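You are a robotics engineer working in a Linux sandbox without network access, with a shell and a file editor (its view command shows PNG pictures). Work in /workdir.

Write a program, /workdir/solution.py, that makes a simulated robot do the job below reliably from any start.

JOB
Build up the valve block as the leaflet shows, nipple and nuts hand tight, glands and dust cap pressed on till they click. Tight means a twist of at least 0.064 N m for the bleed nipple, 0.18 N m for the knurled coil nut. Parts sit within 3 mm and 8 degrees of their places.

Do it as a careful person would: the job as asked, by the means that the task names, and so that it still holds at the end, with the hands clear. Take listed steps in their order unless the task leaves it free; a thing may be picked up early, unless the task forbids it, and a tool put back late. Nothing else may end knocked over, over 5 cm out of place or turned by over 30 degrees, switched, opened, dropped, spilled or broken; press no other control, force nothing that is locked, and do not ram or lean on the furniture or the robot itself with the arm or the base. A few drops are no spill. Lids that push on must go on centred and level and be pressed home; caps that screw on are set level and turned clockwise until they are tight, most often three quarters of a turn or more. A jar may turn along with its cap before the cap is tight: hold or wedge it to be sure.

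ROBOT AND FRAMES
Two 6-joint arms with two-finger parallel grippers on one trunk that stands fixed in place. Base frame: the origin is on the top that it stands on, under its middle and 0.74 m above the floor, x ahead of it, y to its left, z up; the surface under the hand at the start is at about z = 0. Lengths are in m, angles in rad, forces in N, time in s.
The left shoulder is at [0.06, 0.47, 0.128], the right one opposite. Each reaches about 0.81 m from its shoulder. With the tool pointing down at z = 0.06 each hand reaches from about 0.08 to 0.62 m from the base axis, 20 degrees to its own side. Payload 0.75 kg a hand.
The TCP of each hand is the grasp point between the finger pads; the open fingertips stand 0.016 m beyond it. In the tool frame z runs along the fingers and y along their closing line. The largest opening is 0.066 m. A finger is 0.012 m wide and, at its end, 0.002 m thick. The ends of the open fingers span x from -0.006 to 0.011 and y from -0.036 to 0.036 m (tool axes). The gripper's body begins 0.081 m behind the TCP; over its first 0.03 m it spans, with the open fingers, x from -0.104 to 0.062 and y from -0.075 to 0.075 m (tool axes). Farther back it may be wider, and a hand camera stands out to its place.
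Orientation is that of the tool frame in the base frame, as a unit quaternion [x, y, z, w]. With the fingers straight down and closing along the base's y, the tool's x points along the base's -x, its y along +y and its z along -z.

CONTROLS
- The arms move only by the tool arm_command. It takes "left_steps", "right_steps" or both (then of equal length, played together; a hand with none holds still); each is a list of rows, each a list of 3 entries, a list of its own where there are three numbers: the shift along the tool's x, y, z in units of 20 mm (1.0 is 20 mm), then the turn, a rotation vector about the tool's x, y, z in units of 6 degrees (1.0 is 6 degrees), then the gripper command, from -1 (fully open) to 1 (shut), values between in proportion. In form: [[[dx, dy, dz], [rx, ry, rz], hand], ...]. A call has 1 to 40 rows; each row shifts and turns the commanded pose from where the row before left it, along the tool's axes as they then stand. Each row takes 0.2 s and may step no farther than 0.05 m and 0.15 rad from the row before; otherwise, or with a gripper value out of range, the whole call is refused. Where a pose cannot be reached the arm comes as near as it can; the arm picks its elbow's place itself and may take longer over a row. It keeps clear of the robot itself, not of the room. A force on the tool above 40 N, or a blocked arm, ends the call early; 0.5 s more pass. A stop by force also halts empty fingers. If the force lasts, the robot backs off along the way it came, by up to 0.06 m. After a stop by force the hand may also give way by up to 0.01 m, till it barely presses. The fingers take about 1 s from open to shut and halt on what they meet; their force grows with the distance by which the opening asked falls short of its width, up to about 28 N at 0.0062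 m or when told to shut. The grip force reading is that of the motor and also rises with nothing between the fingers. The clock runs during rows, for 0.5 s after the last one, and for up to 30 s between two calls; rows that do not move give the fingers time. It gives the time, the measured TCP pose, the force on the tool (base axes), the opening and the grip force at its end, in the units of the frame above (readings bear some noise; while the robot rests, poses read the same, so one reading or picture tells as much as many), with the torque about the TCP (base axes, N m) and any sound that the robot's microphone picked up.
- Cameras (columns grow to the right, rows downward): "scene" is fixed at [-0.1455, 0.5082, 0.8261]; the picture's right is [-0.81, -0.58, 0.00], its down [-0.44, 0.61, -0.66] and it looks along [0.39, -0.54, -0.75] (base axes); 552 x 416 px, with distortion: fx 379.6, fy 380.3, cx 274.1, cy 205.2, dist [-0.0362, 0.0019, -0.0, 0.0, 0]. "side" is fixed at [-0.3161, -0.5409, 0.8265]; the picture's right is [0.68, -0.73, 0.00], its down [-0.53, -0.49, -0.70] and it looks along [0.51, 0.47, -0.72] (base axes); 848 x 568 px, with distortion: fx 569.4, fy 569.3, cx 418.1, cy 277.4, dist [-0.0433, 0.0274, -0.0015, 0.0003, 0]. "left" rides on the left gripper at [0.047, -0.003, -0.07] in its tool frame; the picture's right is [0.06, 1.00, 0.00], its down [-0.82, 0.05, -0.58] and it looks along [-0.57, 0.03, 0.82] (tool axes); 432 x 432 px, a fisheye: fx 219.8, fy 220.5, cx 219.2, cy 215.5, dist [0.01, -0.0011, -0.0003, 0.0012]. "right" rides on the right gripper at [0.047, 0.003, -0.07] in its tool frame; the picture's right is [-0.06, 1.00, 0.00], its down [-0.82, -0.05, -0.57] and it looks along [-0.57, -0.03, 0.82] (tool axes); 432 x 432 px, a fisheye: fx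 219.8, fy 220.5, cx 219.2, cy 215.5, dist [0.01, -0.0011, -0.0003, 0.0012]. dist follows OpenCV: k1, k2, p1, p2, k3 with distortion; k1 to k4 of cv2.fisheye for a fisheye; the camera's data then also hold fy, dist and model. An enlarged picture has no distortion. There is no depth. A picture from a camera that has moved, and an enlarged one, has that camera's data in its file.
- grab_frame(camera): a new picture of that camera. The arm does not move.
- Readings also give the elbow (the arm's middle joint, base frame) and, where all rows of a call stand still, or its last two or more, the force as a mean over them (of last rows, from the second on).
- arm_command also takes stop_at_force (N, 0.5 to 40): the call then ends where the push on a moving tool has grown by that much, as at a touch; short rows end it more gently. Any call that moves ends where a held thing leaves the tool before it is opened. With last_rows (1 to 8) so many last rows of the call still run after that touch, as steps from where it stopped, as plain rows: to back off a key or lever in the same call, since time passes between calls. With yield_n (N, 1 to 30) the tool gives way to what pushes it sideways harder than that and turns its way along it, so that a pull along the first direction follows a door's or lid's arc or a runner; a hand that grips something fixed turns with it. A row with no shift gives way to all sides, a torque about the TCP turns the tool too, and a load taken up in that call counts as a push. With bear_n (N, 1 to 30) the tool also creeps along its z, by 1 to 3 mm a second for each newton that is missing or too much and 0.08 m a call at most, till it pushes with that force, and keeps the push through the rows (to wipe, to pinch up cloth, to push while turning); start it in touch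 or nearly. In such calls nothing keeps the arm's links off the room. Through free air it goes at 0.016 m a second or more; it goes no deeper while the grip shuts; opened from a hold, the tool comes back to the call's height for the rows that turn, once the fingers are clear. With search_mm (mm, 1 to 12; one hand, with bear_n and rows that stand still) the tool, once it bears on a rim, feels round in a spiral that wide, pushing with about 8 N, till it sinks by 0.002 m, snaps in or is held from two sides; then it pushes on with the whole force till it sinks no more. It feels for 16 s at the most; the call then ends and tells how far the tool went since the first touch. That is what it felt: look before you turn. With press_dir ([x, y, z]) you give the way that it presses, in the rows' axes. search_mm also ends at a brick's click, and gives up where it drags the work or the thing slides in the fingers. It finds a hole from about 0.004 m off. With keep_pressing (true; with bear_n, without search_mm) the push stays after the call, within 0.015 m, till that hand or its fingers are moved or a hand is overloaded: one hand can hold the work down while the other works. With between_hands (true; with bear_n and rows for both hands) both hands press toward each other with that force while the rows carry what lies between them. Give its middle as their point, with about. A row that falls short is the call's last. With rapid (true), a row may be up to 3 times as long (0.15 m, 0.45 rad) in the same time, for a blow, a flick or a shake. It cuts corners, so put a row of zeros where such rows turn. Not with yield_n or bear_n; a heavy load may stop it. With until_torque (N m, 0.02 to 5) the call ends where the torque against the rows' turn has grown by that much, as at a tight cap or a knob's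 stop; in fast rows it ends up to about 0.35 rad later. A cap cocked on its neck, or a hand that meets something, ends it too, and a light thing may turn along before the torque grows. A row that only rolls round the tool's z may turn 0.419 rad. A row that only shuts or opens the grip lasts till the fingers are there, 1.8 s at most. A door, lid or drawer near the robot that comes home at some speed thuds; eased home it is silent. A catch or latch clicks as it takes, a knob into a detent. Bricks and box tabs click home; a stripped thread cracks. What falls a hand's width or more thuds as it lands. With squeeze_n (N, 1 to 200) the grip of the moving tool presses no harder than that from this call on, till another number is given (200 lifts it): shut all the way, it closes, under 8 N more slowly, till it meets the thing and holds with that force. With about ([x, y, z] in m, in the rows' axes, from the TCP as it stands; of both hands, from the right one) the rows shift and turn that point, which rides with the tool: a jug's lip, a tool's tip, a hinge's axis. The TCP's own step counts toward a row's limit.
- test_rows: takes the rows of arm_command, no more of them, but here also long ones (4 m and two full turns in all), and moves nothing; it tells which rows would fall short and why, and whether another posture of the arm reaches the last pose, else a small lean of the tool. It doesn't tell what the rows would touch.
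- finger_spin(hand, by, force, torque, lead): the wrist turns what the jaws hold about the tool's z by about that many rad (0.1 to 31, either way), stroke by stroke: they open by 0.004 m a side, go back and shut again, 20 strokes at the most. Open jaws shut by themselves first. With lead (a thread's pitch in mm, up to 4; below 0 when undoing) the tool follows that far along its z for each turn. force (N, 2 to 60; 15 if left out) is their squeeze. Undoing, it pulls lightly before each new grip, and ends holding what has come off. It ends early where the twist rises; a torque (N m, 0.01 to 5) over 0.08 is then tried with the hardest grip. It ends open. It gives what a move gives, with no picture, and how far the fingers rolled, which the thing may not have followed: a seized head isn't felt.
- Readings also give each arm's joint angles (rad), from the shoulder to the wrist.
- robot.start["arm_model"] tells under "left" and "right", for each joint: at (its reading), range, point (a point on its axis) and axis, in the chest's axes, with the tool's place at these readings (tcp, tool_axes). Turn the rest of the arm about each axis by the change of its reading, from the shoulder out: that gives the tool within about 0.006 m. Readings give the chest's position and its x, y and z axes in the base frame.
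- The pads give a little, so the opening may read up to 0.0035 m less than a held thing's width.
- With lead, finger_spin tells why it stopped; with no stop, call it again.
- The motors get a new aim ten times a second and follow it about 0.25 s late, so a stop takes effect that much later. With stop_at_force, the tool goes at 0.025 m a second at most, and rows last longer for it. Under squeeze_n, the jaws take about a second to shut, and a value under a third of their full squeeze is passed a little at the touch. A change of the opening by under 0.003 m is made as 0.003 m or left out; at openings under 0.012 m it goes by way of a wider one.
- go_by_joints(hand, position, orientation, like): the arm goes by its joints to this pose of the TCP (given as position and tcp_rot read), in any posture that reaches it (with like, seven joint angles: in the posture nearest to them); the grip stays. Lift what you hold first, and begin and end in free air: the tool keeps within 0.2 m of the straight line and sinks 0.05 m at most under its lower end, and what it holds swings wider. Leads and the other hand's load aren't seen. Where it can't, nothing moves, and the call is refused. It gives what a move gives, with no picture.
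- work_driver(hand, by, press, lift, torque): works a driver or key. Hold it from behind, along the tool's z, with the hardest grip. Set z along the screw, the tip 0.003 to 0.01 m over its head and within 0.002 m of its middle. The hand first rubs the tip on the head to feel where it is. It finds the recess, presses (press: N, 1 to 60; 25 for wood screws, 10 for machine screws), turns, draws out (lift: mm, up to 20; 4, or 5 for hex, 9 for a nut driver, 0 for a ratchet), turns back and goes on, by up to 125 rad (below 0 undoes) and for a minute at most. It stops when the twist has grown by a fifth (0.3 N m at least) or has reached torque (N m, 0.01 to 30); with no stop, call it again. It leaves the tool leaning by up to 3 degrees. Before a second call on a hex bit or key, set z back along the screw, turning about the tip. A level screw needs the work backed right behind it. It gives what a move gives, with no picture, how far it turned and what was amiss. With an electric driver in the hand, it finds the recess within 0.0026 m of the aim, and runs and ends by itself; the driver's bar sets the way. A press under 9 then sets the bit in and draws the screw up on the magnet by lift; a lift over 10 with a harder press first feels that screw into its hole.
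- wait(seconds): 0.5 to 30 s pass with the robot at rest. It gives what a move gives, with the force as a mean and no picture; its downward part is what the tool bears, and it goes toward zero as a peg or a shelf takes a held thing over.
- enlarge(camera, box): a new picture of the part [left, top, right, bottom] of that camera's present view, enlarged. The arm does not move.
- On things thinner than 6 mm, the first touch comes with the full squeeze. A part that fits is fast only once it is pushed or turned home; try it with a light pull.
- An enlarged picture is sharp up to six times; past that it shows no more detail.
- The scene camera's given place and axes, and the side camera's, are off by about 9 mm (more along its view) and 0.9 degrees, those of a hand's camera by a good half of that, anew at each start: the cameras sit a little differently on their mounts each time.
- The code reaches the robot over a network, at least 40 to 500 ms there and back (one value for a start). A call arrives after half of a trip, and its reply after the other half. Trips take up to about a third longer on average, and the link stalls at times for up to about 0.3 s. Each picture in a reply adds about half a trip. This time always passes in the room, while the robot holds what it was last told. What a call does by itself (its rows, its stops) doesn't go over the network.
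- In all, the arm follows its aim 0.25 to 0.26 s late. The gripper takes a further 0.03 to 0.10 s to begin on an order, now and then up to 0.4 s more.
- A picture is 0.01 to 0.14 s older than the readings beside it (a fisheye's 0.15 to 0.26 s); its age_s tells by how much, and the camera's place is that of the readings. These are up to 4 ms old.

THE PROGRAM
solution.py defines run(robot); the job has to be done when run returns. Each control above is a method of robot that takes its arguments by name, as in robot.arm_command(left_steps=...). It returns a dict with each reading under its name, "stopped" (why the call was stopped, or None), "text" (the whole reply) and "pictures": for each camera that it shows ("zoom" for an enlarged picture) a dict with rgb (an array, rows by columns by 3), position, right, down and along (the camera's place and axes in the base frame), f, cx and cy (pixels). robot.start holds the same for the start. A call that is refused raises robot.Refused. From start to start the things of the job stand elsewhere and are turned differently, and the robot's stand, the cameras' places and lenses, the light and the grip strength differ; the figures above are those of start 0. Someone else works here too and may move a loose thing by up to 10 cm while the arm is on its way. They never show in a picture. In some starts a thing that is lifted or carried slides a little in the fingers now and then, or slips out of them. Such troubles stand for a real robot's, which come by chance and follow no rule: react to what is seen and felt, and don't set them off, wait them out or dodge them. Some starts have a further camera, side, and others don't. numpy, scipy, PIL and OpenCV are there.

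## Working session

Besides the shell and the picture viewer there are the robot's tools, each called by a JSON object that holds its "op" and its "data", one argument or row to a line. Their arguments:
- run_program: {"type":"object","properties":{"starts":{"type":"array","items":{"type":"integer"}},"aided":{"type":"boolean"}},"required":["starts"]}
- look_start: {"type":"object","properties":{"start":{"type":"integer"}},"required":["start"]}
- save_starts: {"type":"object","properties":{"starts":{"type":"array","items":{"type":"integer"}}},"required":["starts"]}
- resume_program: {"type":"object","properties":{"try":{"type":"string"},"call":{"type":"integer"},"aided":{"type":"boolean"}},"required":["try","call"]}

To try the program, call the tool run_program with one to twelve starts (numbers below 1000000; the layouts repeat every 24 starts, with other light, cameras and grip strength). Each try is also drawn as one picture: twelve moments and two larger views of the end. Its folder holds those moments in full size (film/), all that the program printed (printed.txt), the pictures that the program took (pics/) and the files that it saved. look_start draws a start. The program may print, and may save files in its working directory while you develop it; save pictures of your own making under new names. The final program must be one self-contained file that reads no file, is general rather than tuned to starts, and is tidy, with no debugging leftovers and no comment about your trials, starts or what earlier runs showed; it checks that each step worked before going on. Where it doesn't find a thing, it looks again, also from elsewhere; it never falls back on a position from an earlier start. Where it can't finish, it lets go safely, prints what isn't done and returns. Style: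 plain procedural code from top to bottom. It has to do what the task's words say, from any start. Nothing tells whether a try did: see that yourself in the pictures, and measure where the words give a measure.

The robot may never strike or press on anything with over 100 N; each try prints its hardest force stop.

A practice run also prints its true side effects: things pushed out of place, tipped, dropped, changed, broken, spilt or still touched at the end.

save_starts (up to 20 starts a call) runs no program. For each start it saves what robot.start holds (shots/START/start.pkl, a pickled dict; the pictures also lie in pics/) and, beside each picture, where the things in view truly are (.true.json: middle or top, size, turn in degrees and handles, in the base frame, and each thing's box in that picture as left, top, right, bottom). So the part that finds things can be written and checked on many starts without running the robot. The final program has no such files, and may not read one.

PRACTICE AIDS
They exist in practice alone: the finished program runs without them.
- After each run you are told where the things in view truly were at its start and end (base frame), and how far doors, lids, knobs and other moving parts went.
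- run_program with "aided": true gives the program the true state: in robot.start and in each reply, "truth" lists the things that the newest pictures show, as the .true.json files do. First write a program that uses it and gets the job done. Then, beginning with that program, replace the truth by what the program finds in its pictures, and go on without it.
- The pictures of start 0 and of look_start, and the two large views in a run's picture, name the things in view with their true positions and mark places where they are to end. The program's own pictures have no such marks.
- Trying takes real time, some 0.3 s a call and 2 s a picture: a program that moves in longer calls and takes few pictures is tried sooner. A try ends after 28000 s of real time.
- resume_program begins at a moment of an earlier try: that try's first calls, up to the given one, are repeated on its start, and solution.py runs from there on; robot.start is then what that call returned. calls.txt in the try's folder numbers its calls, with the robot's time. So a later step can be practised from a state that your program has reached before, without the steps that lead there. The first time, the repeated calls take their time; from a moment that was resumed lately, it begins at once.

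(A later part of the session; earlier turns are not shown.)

```bash
cd /workdir && cat src/a_geom.py src/b_arm.py
```

```text
"""Builds up the disconnect valve block as its leaflet shows.

Each hand camera is first calibrated on the block. The parts are then looked for on the
table and fitted in the leaflet's order. Every part is measured where it stands, again in
the fingers and once more in its place. Lengths are in m, unless a table says mm.
"""
import re

import cv2
import numpy as np
from scipy.optimize import minimize
from scipy.spatial.transform import Rotation

MM = 0.001
HANDS = ('left', 'right')

# The block's frame lies on the table under its middle, x toward the nipple, y toward the tubes.
BLOCK_HALF = (0.086, 0.050)
BLOCK_TOP = 0.050
TUBE_TOP = 0.102
BORES = [(-0.056, -0.025), (-0.002, -0.025)]
PORTS = [(0.056, -0.025)]
TUBES = [(-0.058, 0.025), (0.0, 0.025), (0.058, 0.025)]

# The parts in the leaflet's order. Sizes are in mm, and heights count from a part's own foot.
#   outline, hole, rings: radius and height of its outer corners, its inner corners and further circles
#   tips, waist, width:   where the fingertips hold it, where they do if it has fallen over, its width there
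#   rest, mouth, seat:    its foot's height over the table where it is laid out, meets its place and is home
#   squeeze:              the grip in N
KINDS = {
    'piston': dict(outline=[(12.5, 0), (14.8, 2.5), (14.8, 17.2), (14, 18), (6, 18), (6, 48.5), (4.5, 50)],
                   rings=[(14.8, 6.5), (14.8, 9.5)],
                   rest=0, tips=35, waist=36, width=12, mouth=50, seat=18, squeeze=200, places=BORES),
    'gland': dict(outline=[(14.5, 0), (14.5, 8), (19.1, 8), (19.1, 16), (18.1, 17)], hole=[(6.5, 0), (6.5, 17)],
                  rest=0, tips=9.5, waist=12.5, width=38, mouth=68, seat=43.3, squeeze=200, places=BORES),
    'nipple': dict(outline=[(4.7, 0), (4.7, 9), (7, 9), (7, 20), (6.1, 21), (3.1, 21), (3.1, 24.6), (4.2, 27),
                            (4.2, 28.5), (2.45, 32)],
                   rest=21, tips=11.5, waist=15, width=14, mouth=50, seat=41, squeeze=24, places=PORTS),
    'cap': dict(outline=[(7.2, 0), (7.2, 12), (5.5, 15)], rings=[(5.2, 0)],
                rest=0, tips=4, waist=8, width=14.4, mouth=73, seat=62.3, squeeze=12, places=PORTS),
    'plunger': dict(outline=[(1.7, 0), (5.1, 6), (5.1, 45.1), (4.2, 46)], rings=[(5.1, 30), (5.1, 32)],
                    rest=12, tips=34, waist=38, width=10.2, mouth=102, seat=66, squeeze=200, places=TUBES),
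    'seal': dict(outline=[(13, 0), (14, 1), (14, 4), (13, 5)], hole=[(9.3, 0), (8.5, 0.8), (8.5, 4.2), (9.3, 5)],
                 rest=30.5, tips=-1, waist=2.5, width=28, mouth=102, seat=50.5, squeeze=200, places=TUBES),
    'coil': dict(outline=[(17.6, 0), (19.1, 1.5), (19.1, 38.5), (17.6, 40)],
                 hole=[(9.5, 0), (8.3, 1.2), (8.3, 38.8), (9.5, 40)],
                 rest=0, tips=22, waist=13, width=38, mouth=102, seat=55, squeeze=200, places=TUBES),
    'nut': dict(outline=[(12.3, 0), (13, 0.7), (13, 18.5), (11, 22)], rings=[(8.8, 0)],
                rest=0, tips=4, waist=12, width=26, mouth=102, seat=95, squeeze=200, places=TUBES),
}

# pitch in mm; turn: rad from the thread's start till it is nearly home; twist: N m that count as
# tight, with a margin; flats: rad between the ways to grip it; tips: the fingertips' height in mm.
THREADS = {
    'nipple': dict(pitch=1.0, turn=36, twist=0.12, flats=np.pi / 3, tips=54.5),
    'nut': dict(pitch=1.5, turn=20, twist=0.21, flats=0.01, tips=101.5),
}
CLICKING = ('gland', 'cap')
SQUASHES = {'cap': (0.74, 0.82, 0.9, 0.98)}     # shares of its width that a rubber part may keep in the grip
COIL_TURN = np.radians(2)       # a coil is set this far round, since its nut takes it back a little
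LABEL = np.radians(62)          # how far a coil's label reaches to either side, opposite the connector

ARM = {}
WORLD = {}


class Trouble(Exception):
    """A step could not be done."""


def size_of(kind, name):
    return KINDS[kind][name] * MM


def height_of(kind):
    return KINDS[kind]['outline'][-1][1] * MM


# ---------------------------------------------------------------- frames

def rot(vector):
    return cv2.Rodrigues(np.asarray(vector, float))[0]


def rot_z(angle):
    return rot([0, 0, angle])


def rotvec(matrix):
    return Rotation.from_matrix(matrix).as_rotvec()


def frame(axes, place):
    pose = np.eye(4)
    pose[:3, :3] = axes
    pose[:3, 3] = place
    return pose


def upright(place, yaw=0.0):
    return frame(rot_z(yaw), place)


def inverse(pose):
    return frame(pose[:3, :3].T, -pose[:3, :3].T @ pose[:3, 3])


def apply(pose, points):
    return np.asarray(points) @ pose[:3, :3].T + pose[:3, 3]


def nudged(pose, change):
    return pose @ frame(rot(change[3:]), change[:3])


def shifted(pose, shift):
    return frame(pose[:3, :3], pose[:3, 3] + shift)


def turned(pose, centre, angle):
    return upright(centre, angle) @ upright(-centre) @ pose


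def yaw_of(pose):
    return np.arctan2(pose[1, 0] - pose[0, 1], pose[0, 0] + pose[1, 1])


def tilt_of(pose):
    return np.arccos(np.clip(pose[2, 2], -1, 1))


def wrap(angle, period=2 * np.pi):
    return (angle + period / 2) % period - period / 2


def squared_up(columns):
    u, _, vt = np.linalg.svd(np.array(columns, float).T)
    return u @ vt


# ---------------------------------------------------------------- arms

JOINTS = [0, 1, 3, 4, 5, 6]
SLIDING = np.array([2.5, 11, 7, 2, 3, 2.5]) * 0.001     # how far a moving joint trails its aim, rad
STICKING = np.array([3, 13, 10, 3, 8, 4]) * 0.001       # how far off its aim a joint may rest, rad
STIFFNESS = np.array([43, 265, 227, 10.4, 37, 10.4])    # N m per rad
PAD = np.array([0.003, 0, 0.016])                       # between the fingertips, in the tool frame
WRIST = 0.2                                             # from the TCP back to the wrist's middle
STRETCH = 0.588                                         # from the shoulder to the wrist at the most
FULLY_OPEN = 0.066
RAIL = np.array([(x, y, -0.09) for x in (-0.045, 0, 0.038) for y in np.linspace(-0.075, 0.075, 5)])


def learn_arms(start):
    chest = np.array(start['chest position'])
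    for hand in HANDS:
        model = start['arm_model'][hand]
        axes = np.array(model['axis'])[JOINTS]
        points = np.array(model['point'])[JOINTS] + chest
        tool = frame(squared_up(model['tool_axes']), np.array(model['tcp']) + chest)
        lens = start['pictures'][hand]
        zero = np.array(model['at'])[JOINTS]
        ARM[hand] = dict(zero=zero, axes=axes / np.linalg.norm(axes, axis=1)[:, None], points=points, tool=tool,
                         limits=np.array(model['range'])[JOINTS], shoulder=points[1], side=np.sign(points[1][1]),
                         lens=lens, gains=colour_gains(lens), mount=inverse(tool) @ camera_pose(lens),
                         error=np.zeros(12), q=zero, aim=zero, drift=np.zeros(6), opening=FULLY_OPEN,
                         reply=start, unsure=True)


def forward(hand, q):
    """Gives the tool's pose as it is read at the joint angles q, and its Jacobian."""
    arm = ARM[hand]
    pose = np.eye(4)
    axes, points = np.empty((6, 3)), np.empty((6, 3))
    for i in range(6):
        axes[i] = pose[:3, :3] @ arm['axes'][i]
        points[i] = apply(pose, arm['points'][i])
        turn = rot(arm['axes'][i] * (q[i] - arm['zero'][i]))
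        pose = pose @ frame(turn, arm['points'][i] - turn @ arm['points'][i])
    pose = pose @ arm['tool']
    return pose, np.vstack([np.cross(axes, pose[:3, 3] - points).T, axes.T])


def pose_gap(goal, pose):
    return np.r_[goal[:3, 3] - pose[:3, 3], rotvec(goal[:3, :3] @ pose[:3, :3].T)]


def backward(hand, goal, q):
    """Gives the joint angles near q at which the tool's pose reads as goal."""
    q = np.array(q, float)
    for _ in range(30):
        pose, jacobian = forward(hand, q)
        step = np.linalg.solve(jacobian.T @ jacobian + 1e-6 * np.eye(6), jacobian.T @ pose_gap(goal, pose))
        q += step * min(1, 0.4 / max(np.abs(step).max(), 1e-9))
        q[2] = max(q[2], 0.2)
        if np.abs(step).max() < 1e-5:
            break
    return q


def true_tool(hand, q=None):
    arm = ARM[hand]
    return forward(hand, (arm['q'] if q is None else q) + arm['error'][:6])[0]


def true_mount(hand):
    return nudged(ARM[hand]['mount'], ARM[hand]['error'][6:])


def bearing(hand, place):
    way = np.asarray(place)[:2] - ARM[hand]['shoulder'][:2]
    return np.arctan2(way[1], way[0])


def heading_of(tool):
    return np.arctan2(-tool[0, 1], tool[1, 1])


def roll_of(hand, pose):
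    """Gives how far the tool is turned about the vertical, out of the arm's own plane."""
    return wrap(heading_of(pose) - bearing(hand, apply(pose, [0, 0, -WRIST])))


def tool_axes(yaw, lean=0.0):
    """Gives the axes of a tool that points down, leant about its closing line."""
    return rot_z(yaw) @ np.diag([-1.0, 1, -1]) @ rot([0, lean, 0])


def joints_for(hand, pose, near=None):
    """Gives the joint readings at which the tool truly has this pose."""
    arm = ARM[hand]
    if near is None:
        near = [-arm['side'] * bearing(hand, pose[:3, 3]), 0.2, 1.5, 0, 1.4, arm['side'] * roll_of(hand, pose)]
    return backward(hand, pose, near + arm['error'][:6]) - arm['error'][:6]


def reach_left(hand, pose):
    """Gives the room left before the arm is stretched, meets its own base or is wound up at the wrist, in m."""
    shoulder = ARM[hand]['shoulder']
    stretch = np.linalg.norm(apply(pose, [0, 0, -WRIST]) - shoulder)
    rail = apply(pose, RAIL)
    folded = np.linalg.norm(rail[:, :2] - shoulder[:2], axis=1) - np.where(rail[:, 2] < 0.16, 0.108, 0.085)
    return min(STRETCH - stretch, stretch - 0.125, folded.min(), (2.85 - abs(roll_of(hand, pose))) * 0.1)


def within_reach(hand, pose):
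    """Gives the pose, drawn toward the shoulder as far as the arm's length needs."""
    way = apply(pose, [0, 0, -WRIST]) - ARM[hand]['shoulder']
    most = np.sqrt(max((STRETCH - 0.001) ** 2 - way[2] ** 2, 0.01))
    return shifted(pose, np.r_[way[:2] * min(0, most / np.hypot(*way[:2]) - 1), 0])


def take_reply(hand, reply):
    arm = ARM[hand]
    read = frame(Rotation.from_quat(reply[hand + '_tcp_rot']).as_matrix(), reply[hand + '_position'])
    q = np.array(reply[hand + '_joint angles'])[JOINTS]
    pose, jacobian = forward(hand, q)
    weights = 1 / np.array([0.00006] * 3 + [0.0008] * 3)
    system = np.vstack([jacobian * weights[:, None], np.eye(6) / 0.0004])
    arm['q'] = q + np.linalg.lstsq(system, np.r_[pose_gap(read, pose) * weights, np.zeros(6)], rcond=None)[0]
    arm['reply'] = reply


def sag(hand, q):
    """Gives by how much the joints come to rest beyond their aims under the arm's weight."""
    lever = -forward(hand, q)[1][2]
    return np.array([0, 0.05 * lever[1] - 0.006, 0.035 * lever[2], 0, 0, 0]) + ARM[hand]['drift']


def fix_aim(robot, hand):
    """Makes the pose that the rows count from known again. The hand must be in free air."""
    arm = ARM[hand]
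    aim = arm['q'] - sag(hand, arm['q'])
    pose = forward(hand, aim)[0]
    try:
        take_reply(hand, robot.go_by_joints(hand=hand, position=pose[:3, 3].tolist(),
                                            orientation=Rotation.from_matrix(pose[:3, :3]).as_quat().tolist(),
                                            like=arm['reply'][hand + '_joint angles']))
    except robot.Refused:
        return
    arm['aim'] = aim
    arm['unsure'] = False


def steps_between(hand, start, end, longest, widest):
    """Cuts a move of the joints into the fewest equal parts that rows can make. Gives their ends and their steps."""
    count = int(np.abs(end - start).max() / widest)
    while True:
        count += 1
        ends = np.linspace(start, end, count + 1)
        poses = [forward(hand, q)[0] for q in ends]
        steps = [inverse(a) @ b for a, b in zip(poses, poses[1:])]
        if all(np.linalg.norm(s[:3, 3]) < longest and np.linalg.norm(rotvec(s[:3, :3])) < widest for s in steps):
            return ends[1:], steps


def rows_for(hand, aims, longest=0.046, widest=0.14):
    """Turns joint aims into rows. Gives them with the aim that each one ends at."""
    grip = 1 - 2 * ARM[hand]['opening'] / FULLY_OPEN
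    rows, passed = [], []
    for last, aim in zip([ARM[hand]['aim'], *aims], aims):
        ends, steps = steps_between(hand, last, aim, longest, widest)
        rows += [[(s[:3, 3] / 0.02).tolist(), (rotvec(s[:3, :3]) / np.radians(6)).tolist(), grip] for s in steps]
        passed += list(ends)
    return rows, passed


def play(robot, hand, aims, opening=None, **options):
    """Sends joint aims as rows. Tells whether the robot has let the arm go all the way."""
    arm = ARM[hand]
    if opening is not None:
        arm['opening'] = float(np.clip(opening, 0, FULLY_OPEN))
    rows, passed = rows_for(hand, aims)
    for first in range(0, len(rows), 40):
        reply = robot.arm_command(**{hand + '_steps': rows[first:first + 40]}, **options)
        take_reply(hand, reply)
        WORLD['clicked'] |= bool(re.search('heard:.*(snap|click)', reply['text']))
        arm['aim'] = passed[first:first + 40][-1]
        if reply['stopped'] or 'out of reach' in reply['text']:
            arm['aim'], arm['unsure'] = arm['q'] - sag(hand, arm['q']), True
            if reply['stopped']:
                raise Trouble(reply['stopped'])
            fix_aim(robot, hand)
            return False
    return True


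def allowed(robot, hand, pose):
    """Asks the robot whether it would take the tool to this pose and a little nearer to its shoulder."""
    arm = ARM[hand]
    q = joints_for(hand, pose)
    if q[4] < 0.35 or (q < arm['limits'][:, 0] + 0.08).any() or (q > arm['limits'][:, 1] - 0.08).any():
        return False
    inward = arm['shoulder'][:2] - pose[:2, 3]
    middle = [0.24, 0.25 * arm['side'], 0.22]
    poses = [frame(tool_axes(bearing(hand, middle) + roll_of(hand, pose)), middle),
             within_reach(hand, shifted(pose, [0, 0, 0.1])),
             shifted(pose, np.r_[0.008 * inward / np.hypot(*inward), 0])]
    rows = rows_for(hand, [joints_for(hand, pose) for pose in poses], 0.2, 0.6)[0]
    text = robot.test_rows(**{hand + '_steps': rows})['text']
    short = re.search(r'fall short: row ([\d, ]+)', text)
    numbers = [int(number) for number in re.findall(r'\d+', short.group(1))] if short else [0]
    return numbers[-1] < len(rows) or numbers[0] < len(rows) - 1 and 'another posture' in text


def straight(hand, start, end, pace=0.03):
    """Gives joint angles from start to end that keep the TCP on a straight line."""
    a, b = forward(hand, start)[0], forward(hand, end)[0]
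    turn = max(np.abs(end - start).max(), np.linalg.norm(pose_gap(b, a)[3:]))
    count = int(max(np.linalg.norm(b[:3, 3] - a[:3, 3]) / pace, turn / 0.115)) + 2
    evenly = np.arange(1, count + 1) / count
    way, bend = [], 0
    for share in evenly - 0.5 * np.sin(2 * np.pi * evenly) / (2 * np.pi) * min(1, 6 / count):
        guess = start + (end - start) * share
        pose = frame(forward(hand, guess)[0][:3, :3], a[:3, 3] + (b[:3, 3] - a[:3, 3]) * share)
        way.append(backward(hand, pose, guess + bend))
        bend = way[-1] - guess
    return way


def follow(robot, hand, way, push=0.0, opening=None, **options):
    """Moves through the joint angles of way, ahead of weight and friction, bearing down with push N."""
    aims, last = [], ARM[hand]['q']
    moving = np.zeros(6)
    for q in way:
        moving = np.clip(moving + (q - last) / 0.003, -1, 1)
        load = -forward(hand, q)[1][2] * push / STIFFNESS
        aims.append(q - sag(hand, q) + SLIDING * np.clip(moving + load / 0.003, -1, 1) + load)
        last = q
    play(robot, hand, aims, opening, **options)


def go(robot, hand, pose, pace=0.03, **options):
    """Moves the tool straight to a pose nearby."""
    q = ARM[hand]['q']
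    follow(robot, hand, straight(hand, q, joints_for(hand, pose, q), pace), **options)


def shiver(robot, hand, goal, joints):
    """Frees these joints from friction with a fading shiver about goal, and learns how far off they rest."""
    arm = ARM[hand]
    middle = np.where(joints, goal - sag(hand, goal), arm['aim'])
    swings = [middle + STICKING * joints * size * (-1) ** i for i, size in enumerate(np.linspace(2.0, 0.6, 12))]
    if play(robot, hand, swings + [middle]):
        off = (arm['q'] - goal) * joints
        note('shiver', hand=hand, q=arm['q'], middle=middle, goal=goal, joints=joints)
        arm['drift'] = np.clip(arm['drift'] + off * [0.5, 0.7, 0.7, 0.5, 0.5, 0.5], -2 * STICKING, 2 * STICKING)


def miss_of(hand, goal, point):
    return apply(true_tool(hand), point) - apply(true_tool(hand, goal), point)


def settle(robot, hand, goal, point, aside, above, tries=3):
    """Brings a point of the tool to within so much of where it is at the joint angles goal."""
    for _ in range(tries):
        miss = miss_of(hand, goal, point)
        if np.hypot(*miss[:2]) < aside and abs(miss[2]) < above:
            break
        shiver(robot, hand, goal, np.ones(6))


def blocked(hand):
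    return ARM[hand]['reply'][hand + '_force'][2] > 12


def creep(robot, hand, goal, point, aside, above, tries=4):
    """Does the same without shivering, by moving the aims on by what is missing."""
    arm = ARM[hand]
    for _ in range(tries):
        miss = miss_of(hand, goal, point)
        if np.hypot(*miss[:2]) < aside and abs(miss[2]) < above or blocked(hand) and miss[2] > 0:
            break
        missing = goal - arm['q']
        way = np.sign(missing) * (np.abs(missing) > 0.002)
        ahead = goal - sag(hand, goal) + SLIDING * way
        onward = arm['aim'] + 0.7 * missing * np.abs(way)
        play(robot, hand, [np.where((ahead - onward) * way > 0, ahead, onward)] * 2)


def point_speeds(hand, q, point):
    """Gives where a point of the tool is and how it moves with each joint."""
    pose, jacobian = forward(hand, q + ARM[hand]['error'][:6])
    lever = pose[:3, :3] @ point
    return pose[:3, 3] + lever, jacobian[:3] + np.cross(jacobian[3:].T, lever).T


def swung_to(hand, q, point, height):
    """Gives the joint angles at which the shoulder alone has brought a point of the tool to this height."""
    q = q.copy()
    for _ in range(3):
        place, speeds = point_speeds(hand, q, point)
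        q[1] += (height - place[2]) / speeds[2, 1]
    return q


def take_aim(robot, hand, point, spot, allowed_miss):
    """Bends the wrist till the shoulder alone would bring a point of the tool down on spot. Gives the miss."""
    arm = ARM[hand]
    for attempt in range(9):
        place, speeds = point_speeds(hand, swung_to(hand, arm['q'], point, spot[2]), point)
        missing = (spot - place)[:2]
        if np.linalg.norm(missing) < allowed_miss + 0.00005 * attempt:
            break
        goal = arm['q'].copy()
        goal[3:5] += np.linalg.solve(speeds[:2, 3:5], missing)
        shiver(robot, hand, goal, np.array([0, 0, 0, 1, 1, 0]))
    note('aim', tries=attempt, missing=missing)
    return np.linalg.norm(missing)


def ease(robot, hand):
    """Takes back whatever the hand presses with."""
    q = ARM[hand]['q']
    play(robot, hand, [q - sag(hand, q)] * 2)


def bear_down(robot, hand, force):
    """Presses straight down with about this force, or pulls up if it is below zero."""
    q = ARM[hand]['q']
    load = -forward(hand, q)[1][2] / STIFFNESS * force
    rest = q - sag(hand, q) + SLIDING * np.sign(load) * (np.abs(load) > 0.001)
    play(robot, hand, [rest + load * share for share in (0.3, 0.55, 0.75, 0.9, 1, 1)])


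def set_fingers(robot, hand, opening, **options):
    play(robot, hand, [ARM[hand]['aim']], opening, **options)
    return ARM[hand]['reply'][hand + '_opening']
```

```bash
cd /workdir && sed -n 1,320p src/g_handle.py
```

```text
# ---------------------------------------------------------------- planning a grip

SPARE = 0.012       # how much wider than a part the jaws open
LEANS = (0, 0.12, -0.12, 0.25, -0.25, 0.38, -0.38)
WIDE_LEANS = (0.5, -0.5, 0.6, -0.6, 0.7, -0.7, 0.78, -0.78, 0.86, -0.86)
YAWS = np.radians(np.arange(0, 360, 15))
FIRST_TURN = 1.3    # how far a threaded part is turned before it is first let go


def spot_of(place, height):
    return apply(WORLD['block'], [*place, height])


def hover_height(kind):
    """Gives the height at which a part waits over its place, clear of a plunger in the tube."""
    return size_of(kind, 'mouth') + (0.016 if kind in ('seal', 'coil', 'nut') else 0.009)


def stands(part):
    return tilt_of(part['pose']) < 0.1


def grasp_yaws(part):
    axis, yaw = part['pose'][:3, 2], np.arctan2(-part['pose'][0, 1], part['pose'][1, 1])
    if abs(axis[2]) < 0.99:
        return np.arctan2(axis[1], axis[0]) + np.array([np.pi, 0])
    if part['kind'] == 'nipple':
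        return yaw + np.pi / 2 + np.arange(6) * np.pi / 3
    if part['kind'] == 'coil':
        return yaw + np.radians([side * 90 + aside for side in (-1, 1) for aside in range(-40, 41, 10)])
    return YAWS


def grasp_pose(part, yaw, lean):
    axes = tool_axes(yaw, lean)
    if stands(part):
        tips = apply(part['pose'], [0, 0, size_of(part['kind'], 'tips') + 0.004 * abs(lean)])
    else:
        tips = apply(part['pose'], [0, 0, size_of(part['kind'], 'waist')]) + 0.004 * axes[:, 2]
    tips[2] = max(tips[2], part['ground'] + 0.005 * abs(np.sin(lean)))
    return frame(axes, tips - axes @ PAD)


def pose_for(held, foot, yaw):
    """Gives the tool's pose at this yaw in which the held part stands upright on foot."""
    return upright(foot, yaw - heading_of(inverse(held))) @ inverse(held)


def cost_at(hand, pose, way_out, points, things, over_block):
    """Gives how awkward a pose is that the tool reaches from way_out above it."""
    if min(reach_left(hand, pose), reach_left(hand, shifted(pose, [0, 0, way_out]))) < 0:
        return np.inf
    room = clearance(apply(pose, points), things, over_block)
    return discomfort(room) + 0.05 * abs(roll_of(hand, pose)) if room > -0.013 else np.inf


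def ways_to_take(part, hand, lean):
    points, things = hand_points(size_of(part['kind'], 'width') + SPARE), standing_things([part.get('place')], part)
    bottom = lowest_of(part['kind'], part['pose'])
    things = things[things[:, 2] > RACK_TOP] if bottom > 0.01 else things
    takes = [grasp_pose(part, yaw, lean) for yaw in grasp_yaws(part)]
    ways = [dict(part=part, hand=hand, take=take, held=inverse(take) @ part['pose'],
                 cost=cost_at(hand, take, 0.04, points, things, 'place' in part or bottom > 0.04)
                 + 0.5 * (WORLD['busy'] != hand)) for take in takes]
    return [way for way in ways if way['cost'] < np.inf]


def ways_to_fit(part, place, hand):
    """Gives the ways in which a hand can take a part and fit it: its poses for both, and their cost."""
    kind = part['kind']
    points, things = hand_points(size_of(kind, 'width') + SPARE), standing_things([place], part)
    seat = spot_of(place, size_of(kind, 'seat'))

    def puts(held, yaws):
        turns = np.linspace(0, FIRST_TURN, 4) if kind in THREADS else [0]
        costs = [max(cost_at(hand, pose_for(held, seat, yaw - turn), hover_height(kind) - seat[2], points, things, True)
                     for turn in turns) for yaw in yaws]
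        return [(cost, pose_for(held, seat, yaw)) for cost, yaw in zip(costs, yaws)
                if cost < np.inf and wrap(yaw - bearing(hand, seat)) - turns[-1] > -np.pi]

    ways = []
    for lean in LEANS if stands(part) else WIDE_LEANS[3::2] if kind in ('plunger', 'nipple') else ():
        takes = [way for way in ways_to_take(part, hand, lean) if way['held'][2, 2] < -0.5]
        fits = puts(takes[0]['held'], YAWS) if takes and kind != 'coil' else []
        for way in takes:
            if kind == 'coil':
                fits = puts(way['held'], [heading_of(inverse(way['held'])) + yaw_of(WORLD['block']) + COIL_TURN])
            ways += [dict(way, put=put, cost=way['cost'] + cost + 4 * abs(lean) * stands(part)
                          + 0.05 * abs(roll_of(hand, way['take']) - roll_of(hand, put))) for cost, put in fits]
    return ways


def free_spots(hand, part):
    """Gives a few roomy spots on the table that the hand reaches with ease."""
    things, choices = standing_things(skip=part), []
    for x in np.arange(-0.36, 0.37, 0.02):
        for y in np.arange(-0.14, 0.15, 0.02):
            spot = spot_of((x, y), 0.005)[None]
            room = min(0.07, distance_to(spot, things), distance_to_block(spot),
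                       distance_to_leaflet(spot + [0, 0, 0.05]))
            away = abs(np.linalg.norm(spot[0, :2] - ARM[hand]['shoulder'][:2]) - 0.3)
            if room > 0.03 and away < 0.15:
                choices.append((0.15 * away - room, spot[0, :2]))
    spots = []
    for _, spot in sorted(choices, key=lambda choice: choice[0]):
        if all(np.linalg.norm(spot - other) > 0.06 for other in spots):
            spots.append(spot)
    return spots[:4]


def resting(kind, held, axes, spot):
    """Gives the tool's pose with these axes in which the held part touches the table at spot."""
    pose = frame(axes, [0, 0, 0]) @ held
    lowest = min(lowest_of(kind, pose), (finger_outline(0) @ axes[2]).min() - MM)
    return frame(axes, np.r_[spot - middle_of(kind, pose)[:2], -lowest])


def unrest(kind, tilt):
    """Gives a cost for setting a part down at this tilt: low if it will stand, higher if it will lie or topple."""
    if tilt < 0.45 and kind not in ('plunger', 'nipple'):
        return 8 * tilt
    if -0.3 < tilt - np.pi / 2 < 0.2 or kind == 'gland' and 0.9 < tilt < np.pi / 2:
        return 8 + 8 * max(tilt - np.pi / 2, 0.0 if kind == 'gland' else np.pi / 2 - tilt)
    return 16 if tilt > 3 else 40 + abs(tilt - np.pi / 2)


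def cost_of_taking_again(kind, hand, pose):
    """Gives how awkward it is to take a part that has been laid down, at a lean that brings it upright."""
    part = dict(kind=kind, pose=pose, ground=0.0)
    ways = [way for lean in WIDE_LEANS[-4:] for way in ways_to_take(part, hand, lean)]
    return min([way['cost'] for way in ways if way['held'][2, 2] < -0.5] + [8])


def ways_to_set_down(kind, hand, held, spots, things):
    """Gives the tool's poses in which a held part rests on one of these spots, and their cost."""
    points = hand_points(size_of(kind, 'width') + SPARE)
    tilts = {lean: unrest(kind, tilt_of(tool_axes(0, lean) @ held[:3, :3])) for lean in LEANS + WIDE_LEANS}
    puts = [(lean, spot, resting(kind, held, tool_axes(yaw, lean), spot))
            for lean in sorted(tilts, key=tilts.get)[:3] for spot in spots for yaw in YAWS[::2]]
    ways = [dict(put=put, spot=spot, cost=tilts[lean] + cost_at(hand, put, 0.03, points, things, False))
            for lean, spot, put in puts]
    return sorted([way for way in ways if way['cost'] < np.inf], key=lambda way: way['cost'])


def ways_to_move(part, hand):
    """Gives the ways in which a hand can take a part and set it down on a free spot, upright if it can."""
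    kind, things = part['kind'], standing_things(skip=part)
    spots, ways = free_spots(hand, part), []
    for lean in (LEANS if stands(part) else LEANS[::3]) + WIDE_LEANS:
        awkward = 5 + abs(lean) + 8 * (stands(part) and lean in WIDE_LEANS)
        for way in sorted(ways_to_take(part, hand, lean), key=lambda way: way['cost'])[:2]:
            ways += [{**way, **put, 'cost': way['cost'] + awkward + put['cost']}
                     for put in ways_to_set_down(kind, hand, way['held'], spots, things)]
    further = {}
    for way in ways:
        laid = way['put'] @ way['held']
        if abs(laid[2, 2]) < 0.5:
            yaw = np.round(np.arctan2(laid[1, 2], laid[0, 2]) / YAWS[2]) * YAWS[2]
            key = (yaw, *way['spot'])
            if key not in further:
                laid = lying(kind, rot_z(yaw) @ rot([0, np.pi / 2, 0]), way['spot'], 0)
                further[key] = cost_of_taking_again(kind, hand, laid)
            way['cost'] += further[key]
    return ways


def plan(robot, parts, place, hands=HANDS):
    """Chooses a part, the hand and its poses for taking and for putting, and clears that hand's way."""
    ways, tested = [way for part in parts for hand in hands for way in ways_to_fit(part, place, hand)], {}
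    for moving in (False, True):
        if moving:
            ways += [way for part in parts for hand in hands if 'place' not in part for way in ways_to_move(part, hand)]
        for way in sorted(ways, key=lambda way: way['cost']):
            if way['cost'] > 6 and not moving or len(tested) > (120 if moving else 60):
                break
            poses = {(way['hand'], way[name].round(4).tobytes()): way[name] for name in ('take', 'put')}
            for key in poses:
                if key not in tested and all(tested.get(other, True) for other in poses):
                    make_way(robot, way['hand'])
                    tested[key] = allowed(robot, way['hand'], poses[key])
            if all(tested.get(key) for key in poses):
                make_way(robot, way['hand'])
                note('plan', kind=way['part']['kind'], **{k: v for k, v in way.items() if k != 'part'})
                return way
    raise Trouble('it is out of reach')


# ---------------------------------------------------------------- taking and setting down

def look_at_part(robot, hand, part, yaw):
    """Measures a part where it stands."""
    kind, foot = part['kind'], part['pose'][:3, 3]
    travel(robot, hand, viewpoint(hand, foot, 0.213 + max(0, foot[2] - 0.04), 0.03, yaw),
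           opening=size_of(kind, 'width') + SPARE)
    fix_aim(robot, hand)
    picture = photograph_around(robot, hand, extent(kind, part['pose']), 0.016)
    pose, share = measure(picture, kind, foot, yaw_of(part['pose']), 90)
    note('look', kind=kind, pose=pose, share=share, picture=picture, foot=foot)
    if share < 0.25:
        raise Trouble('it is not where it was')
    part['pose'] = upright([*pose[:2, 3], foot[2]], yaw_of(pose))


def still_there(robot, hand, part):
    """Looks past the open fingers whether a part has stayed where it was measured."""
    picture = photograph_around(robot, hand, extent(part['kind'], part['pose']), 0.01)
    seen = inverse(picture['pose']) @ part['pose']
    covered = silhouette(picture, part['kind'], seen) & (picture['fingers'] == 0)
    model = part_model(part['kind'], sunk_of(part['kind'], part['pose']), stands(part))
    shift = best_shift(picture, seen, model, 60) * np.linalg.norm(seen[:3, 3]) / picture['f']
    bare = colours_of(picture)['bare'][covered].sum() / max(covered.sum(), 1)
    note('there', kind=part['kind'], pose=part['pose'], picture=picture, shift=shift, bare=bare)
    return bare < 0.6 and np.linalg.norm(shift) < (0.0045 if stands(part) else 0.01)


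def come_over(robot, hand, kind, grasp, top, point=PAD):
    """Brings the open fingers over a part whose top is at this height."""
    above = within_reach(hand, shifted(grasp, [0, 0, top + 0.008 - apply(grasp, PAD)[2]]))
    travel(robot, hand, above, opening=size_of(kind, 'width') + SPARE)
    settle(robot, hand, joints_for(hand, above), point, 0.0015, 0.002, 2)


def come_down(robot, hand, grasp, point=PAD):
    goal = joints_for(hand, grasp, ARM[hand]['q'])
    go(robot, hand, grasp, 0.005)
    if blocked(hand) and miss_of(hand, goal, point)[2] > 0.004:
        raise Trouble('something is in the way')
    creep(robot, hand, goal, point, 0.002, 0.0015)
    note('down', miss=miss_of(hand, goal, point))


def shut_on(robot, hand, kind):
    width = set_fingers(robot, hand, 0, squeeze_n=KINDS[kind]['squeeze'])
    if not -0.0065 < width - size_of(kind, 'width') < 0.003:
        set_fingers(robot, hand, max(width, size_of(kind, 'width')) + SPARE)
        raise Trouble('the fingers missed it')


def holding(hand):
    return ARM[hand]['opening'] == 0 and ARM[hand]['reply'][hand + '_opening'] > 0.003


def rise(robot, hand, by, pace=0.006):
    go(robot, hand, within_reach(hand, shifted(true_tool(hand), [0, 0, by])), pace)


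def grip(robot, way):
    """Grips a part. Gives its pose in the tool's frame."""
    hand, part = way['hand'], way['part']
    kind = part['kind']
    top = max(top for _, _, top, _ in cylinders_of(kind, part['pose']))
    come_over(robot, hand, kind, way['take'], top)
    if 'place' not in part and not still_there(robot, hand, part):
        raise Trouble('it has been moved')
    come_down(robot, hand, way['take'])
    if top < part['ground'] + 0.008:
        bear_down(robot, hand, 5)
    shut_on(robot, hand, kind)
    held = inverse(true_tool(hand)) @ shifted(part['pose'], [0, 0, 0.0005])
    held[1, 3] -= apply(held, [0, 0, size_of(kind, 'tips' if stands(part) else 'waist')])[1]
    note('grip', kind=kind, width=ARM[hand]['reply'][hand + '_opening'], held=held)
    return held


def held_model(kind, pose, squash):
    """Gives the edge model of a part at this pose between fingers that squash it to this share of its width."""
    whole, middle, scale = part_model(kind), pose[:3, 3] * [0, 1, 0], [1, squash, 1]

    def model(eye):
        points, directions = whole(apply(inverse(pose), eye))
        return (apply(pose, points) - middle) * scale + middle, directions @ pose[:3, :3].T * scale
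    return model


def near_fits(picture, expected, model):
    guesses = [nudged(expected, [0, 0, slip, 0, tip, 0]) for slip, tip in ((0, 0), (-0.002, 0), (0, 0.1), (0, -0.1))]
    return [fit(picture, slid(picture, guess, model, 30, LEVEL), model, (0.002, 0.001, 0.0005, 0.01, 0.03, 0.03),
                expected=guess) for guess in guesses]


def far_fits(picture, expected, model):
    """Fits a part that has slid along the fingers or swung between them."""
    guesses = [nudged(expected, [x, 0, slip, 0, tip, 0]) for x in np.arange(-6, 6.1, 1.5) * MM
               for slip in np.arange(-16, 11, 2) * MM for tip in np.arange(-0.4, 0.41, 0.1)]
    guesses.sort(key=lambda guess: -shift_matches(picture, guess, model, 4).max())
    return [fit(picture, guess, model, (0.002, 0.001, 0.001, 0.01, 0.05, 0.05)) for guess in guesses[:8]]


def seal_fits(picture, expected, seal):
    """Fits a seal, which swings easily, by its colour and then by its edges. seal: its pose in the expected frame."""
    def moved(values):
        return nudged(expected, np.r_[values[:3] * MM, values[3:] * 0.1, 0])

    def mismatch(values):
        wrong = silhouette(picture, 'seal', moved(values) @ seal) ^ colours_of(picture)['green']
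        return wrong[picture['fingers'] == 0].mean() + 2e-5 * values @ values

    model, doubt = held_model('seal', seal, 1), (0.001, 0.001, 0.002, 0.05, 0.05, 0.01)
    guesses = [moved(least(mismatch, 5, step)) for step in (1.5, -1.5)]
    return [fit(picture, guess, model, doubt, (3, 2, 2)) for guess in guesses]


def measure_held(picture, kind, held, lens):
    """Gives a held part's pose in the tool's frame. held: where it should be; lens: the tool in the camera's frame."""
    pinch = frame(tool_axes(0), PAD - [0, 0, 0.003])
    part, expected = inverse(pinch) @ held, lens @ pinch

    def liking(result):
        return result[1] - min(0.12, 20 * np.linalg.norm(pose_gap(result[0], expected) * ([1] * 3 + [0.04] * 3)))

    models = [held_model(kind, part, squash) for squash in SQUASHES.get(kind, [1])]
    fits = [result for model in models for result in near_fits(picture, expected, model)]
    if kind == 'seal':
        fits += seal_fits(picture, expected, part)
    elif max(map(liking, fits)) < 0.52:
        fits += [result for model in models for result in far_fits(picture, expected, model)]
    note('fits', fits=[(inverse(lens) @ pose @ part, share, liking((pose, share))) for pose, share in fits])
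    return inverse(lens) @ max(fits, key=liking)[0] @ part
```

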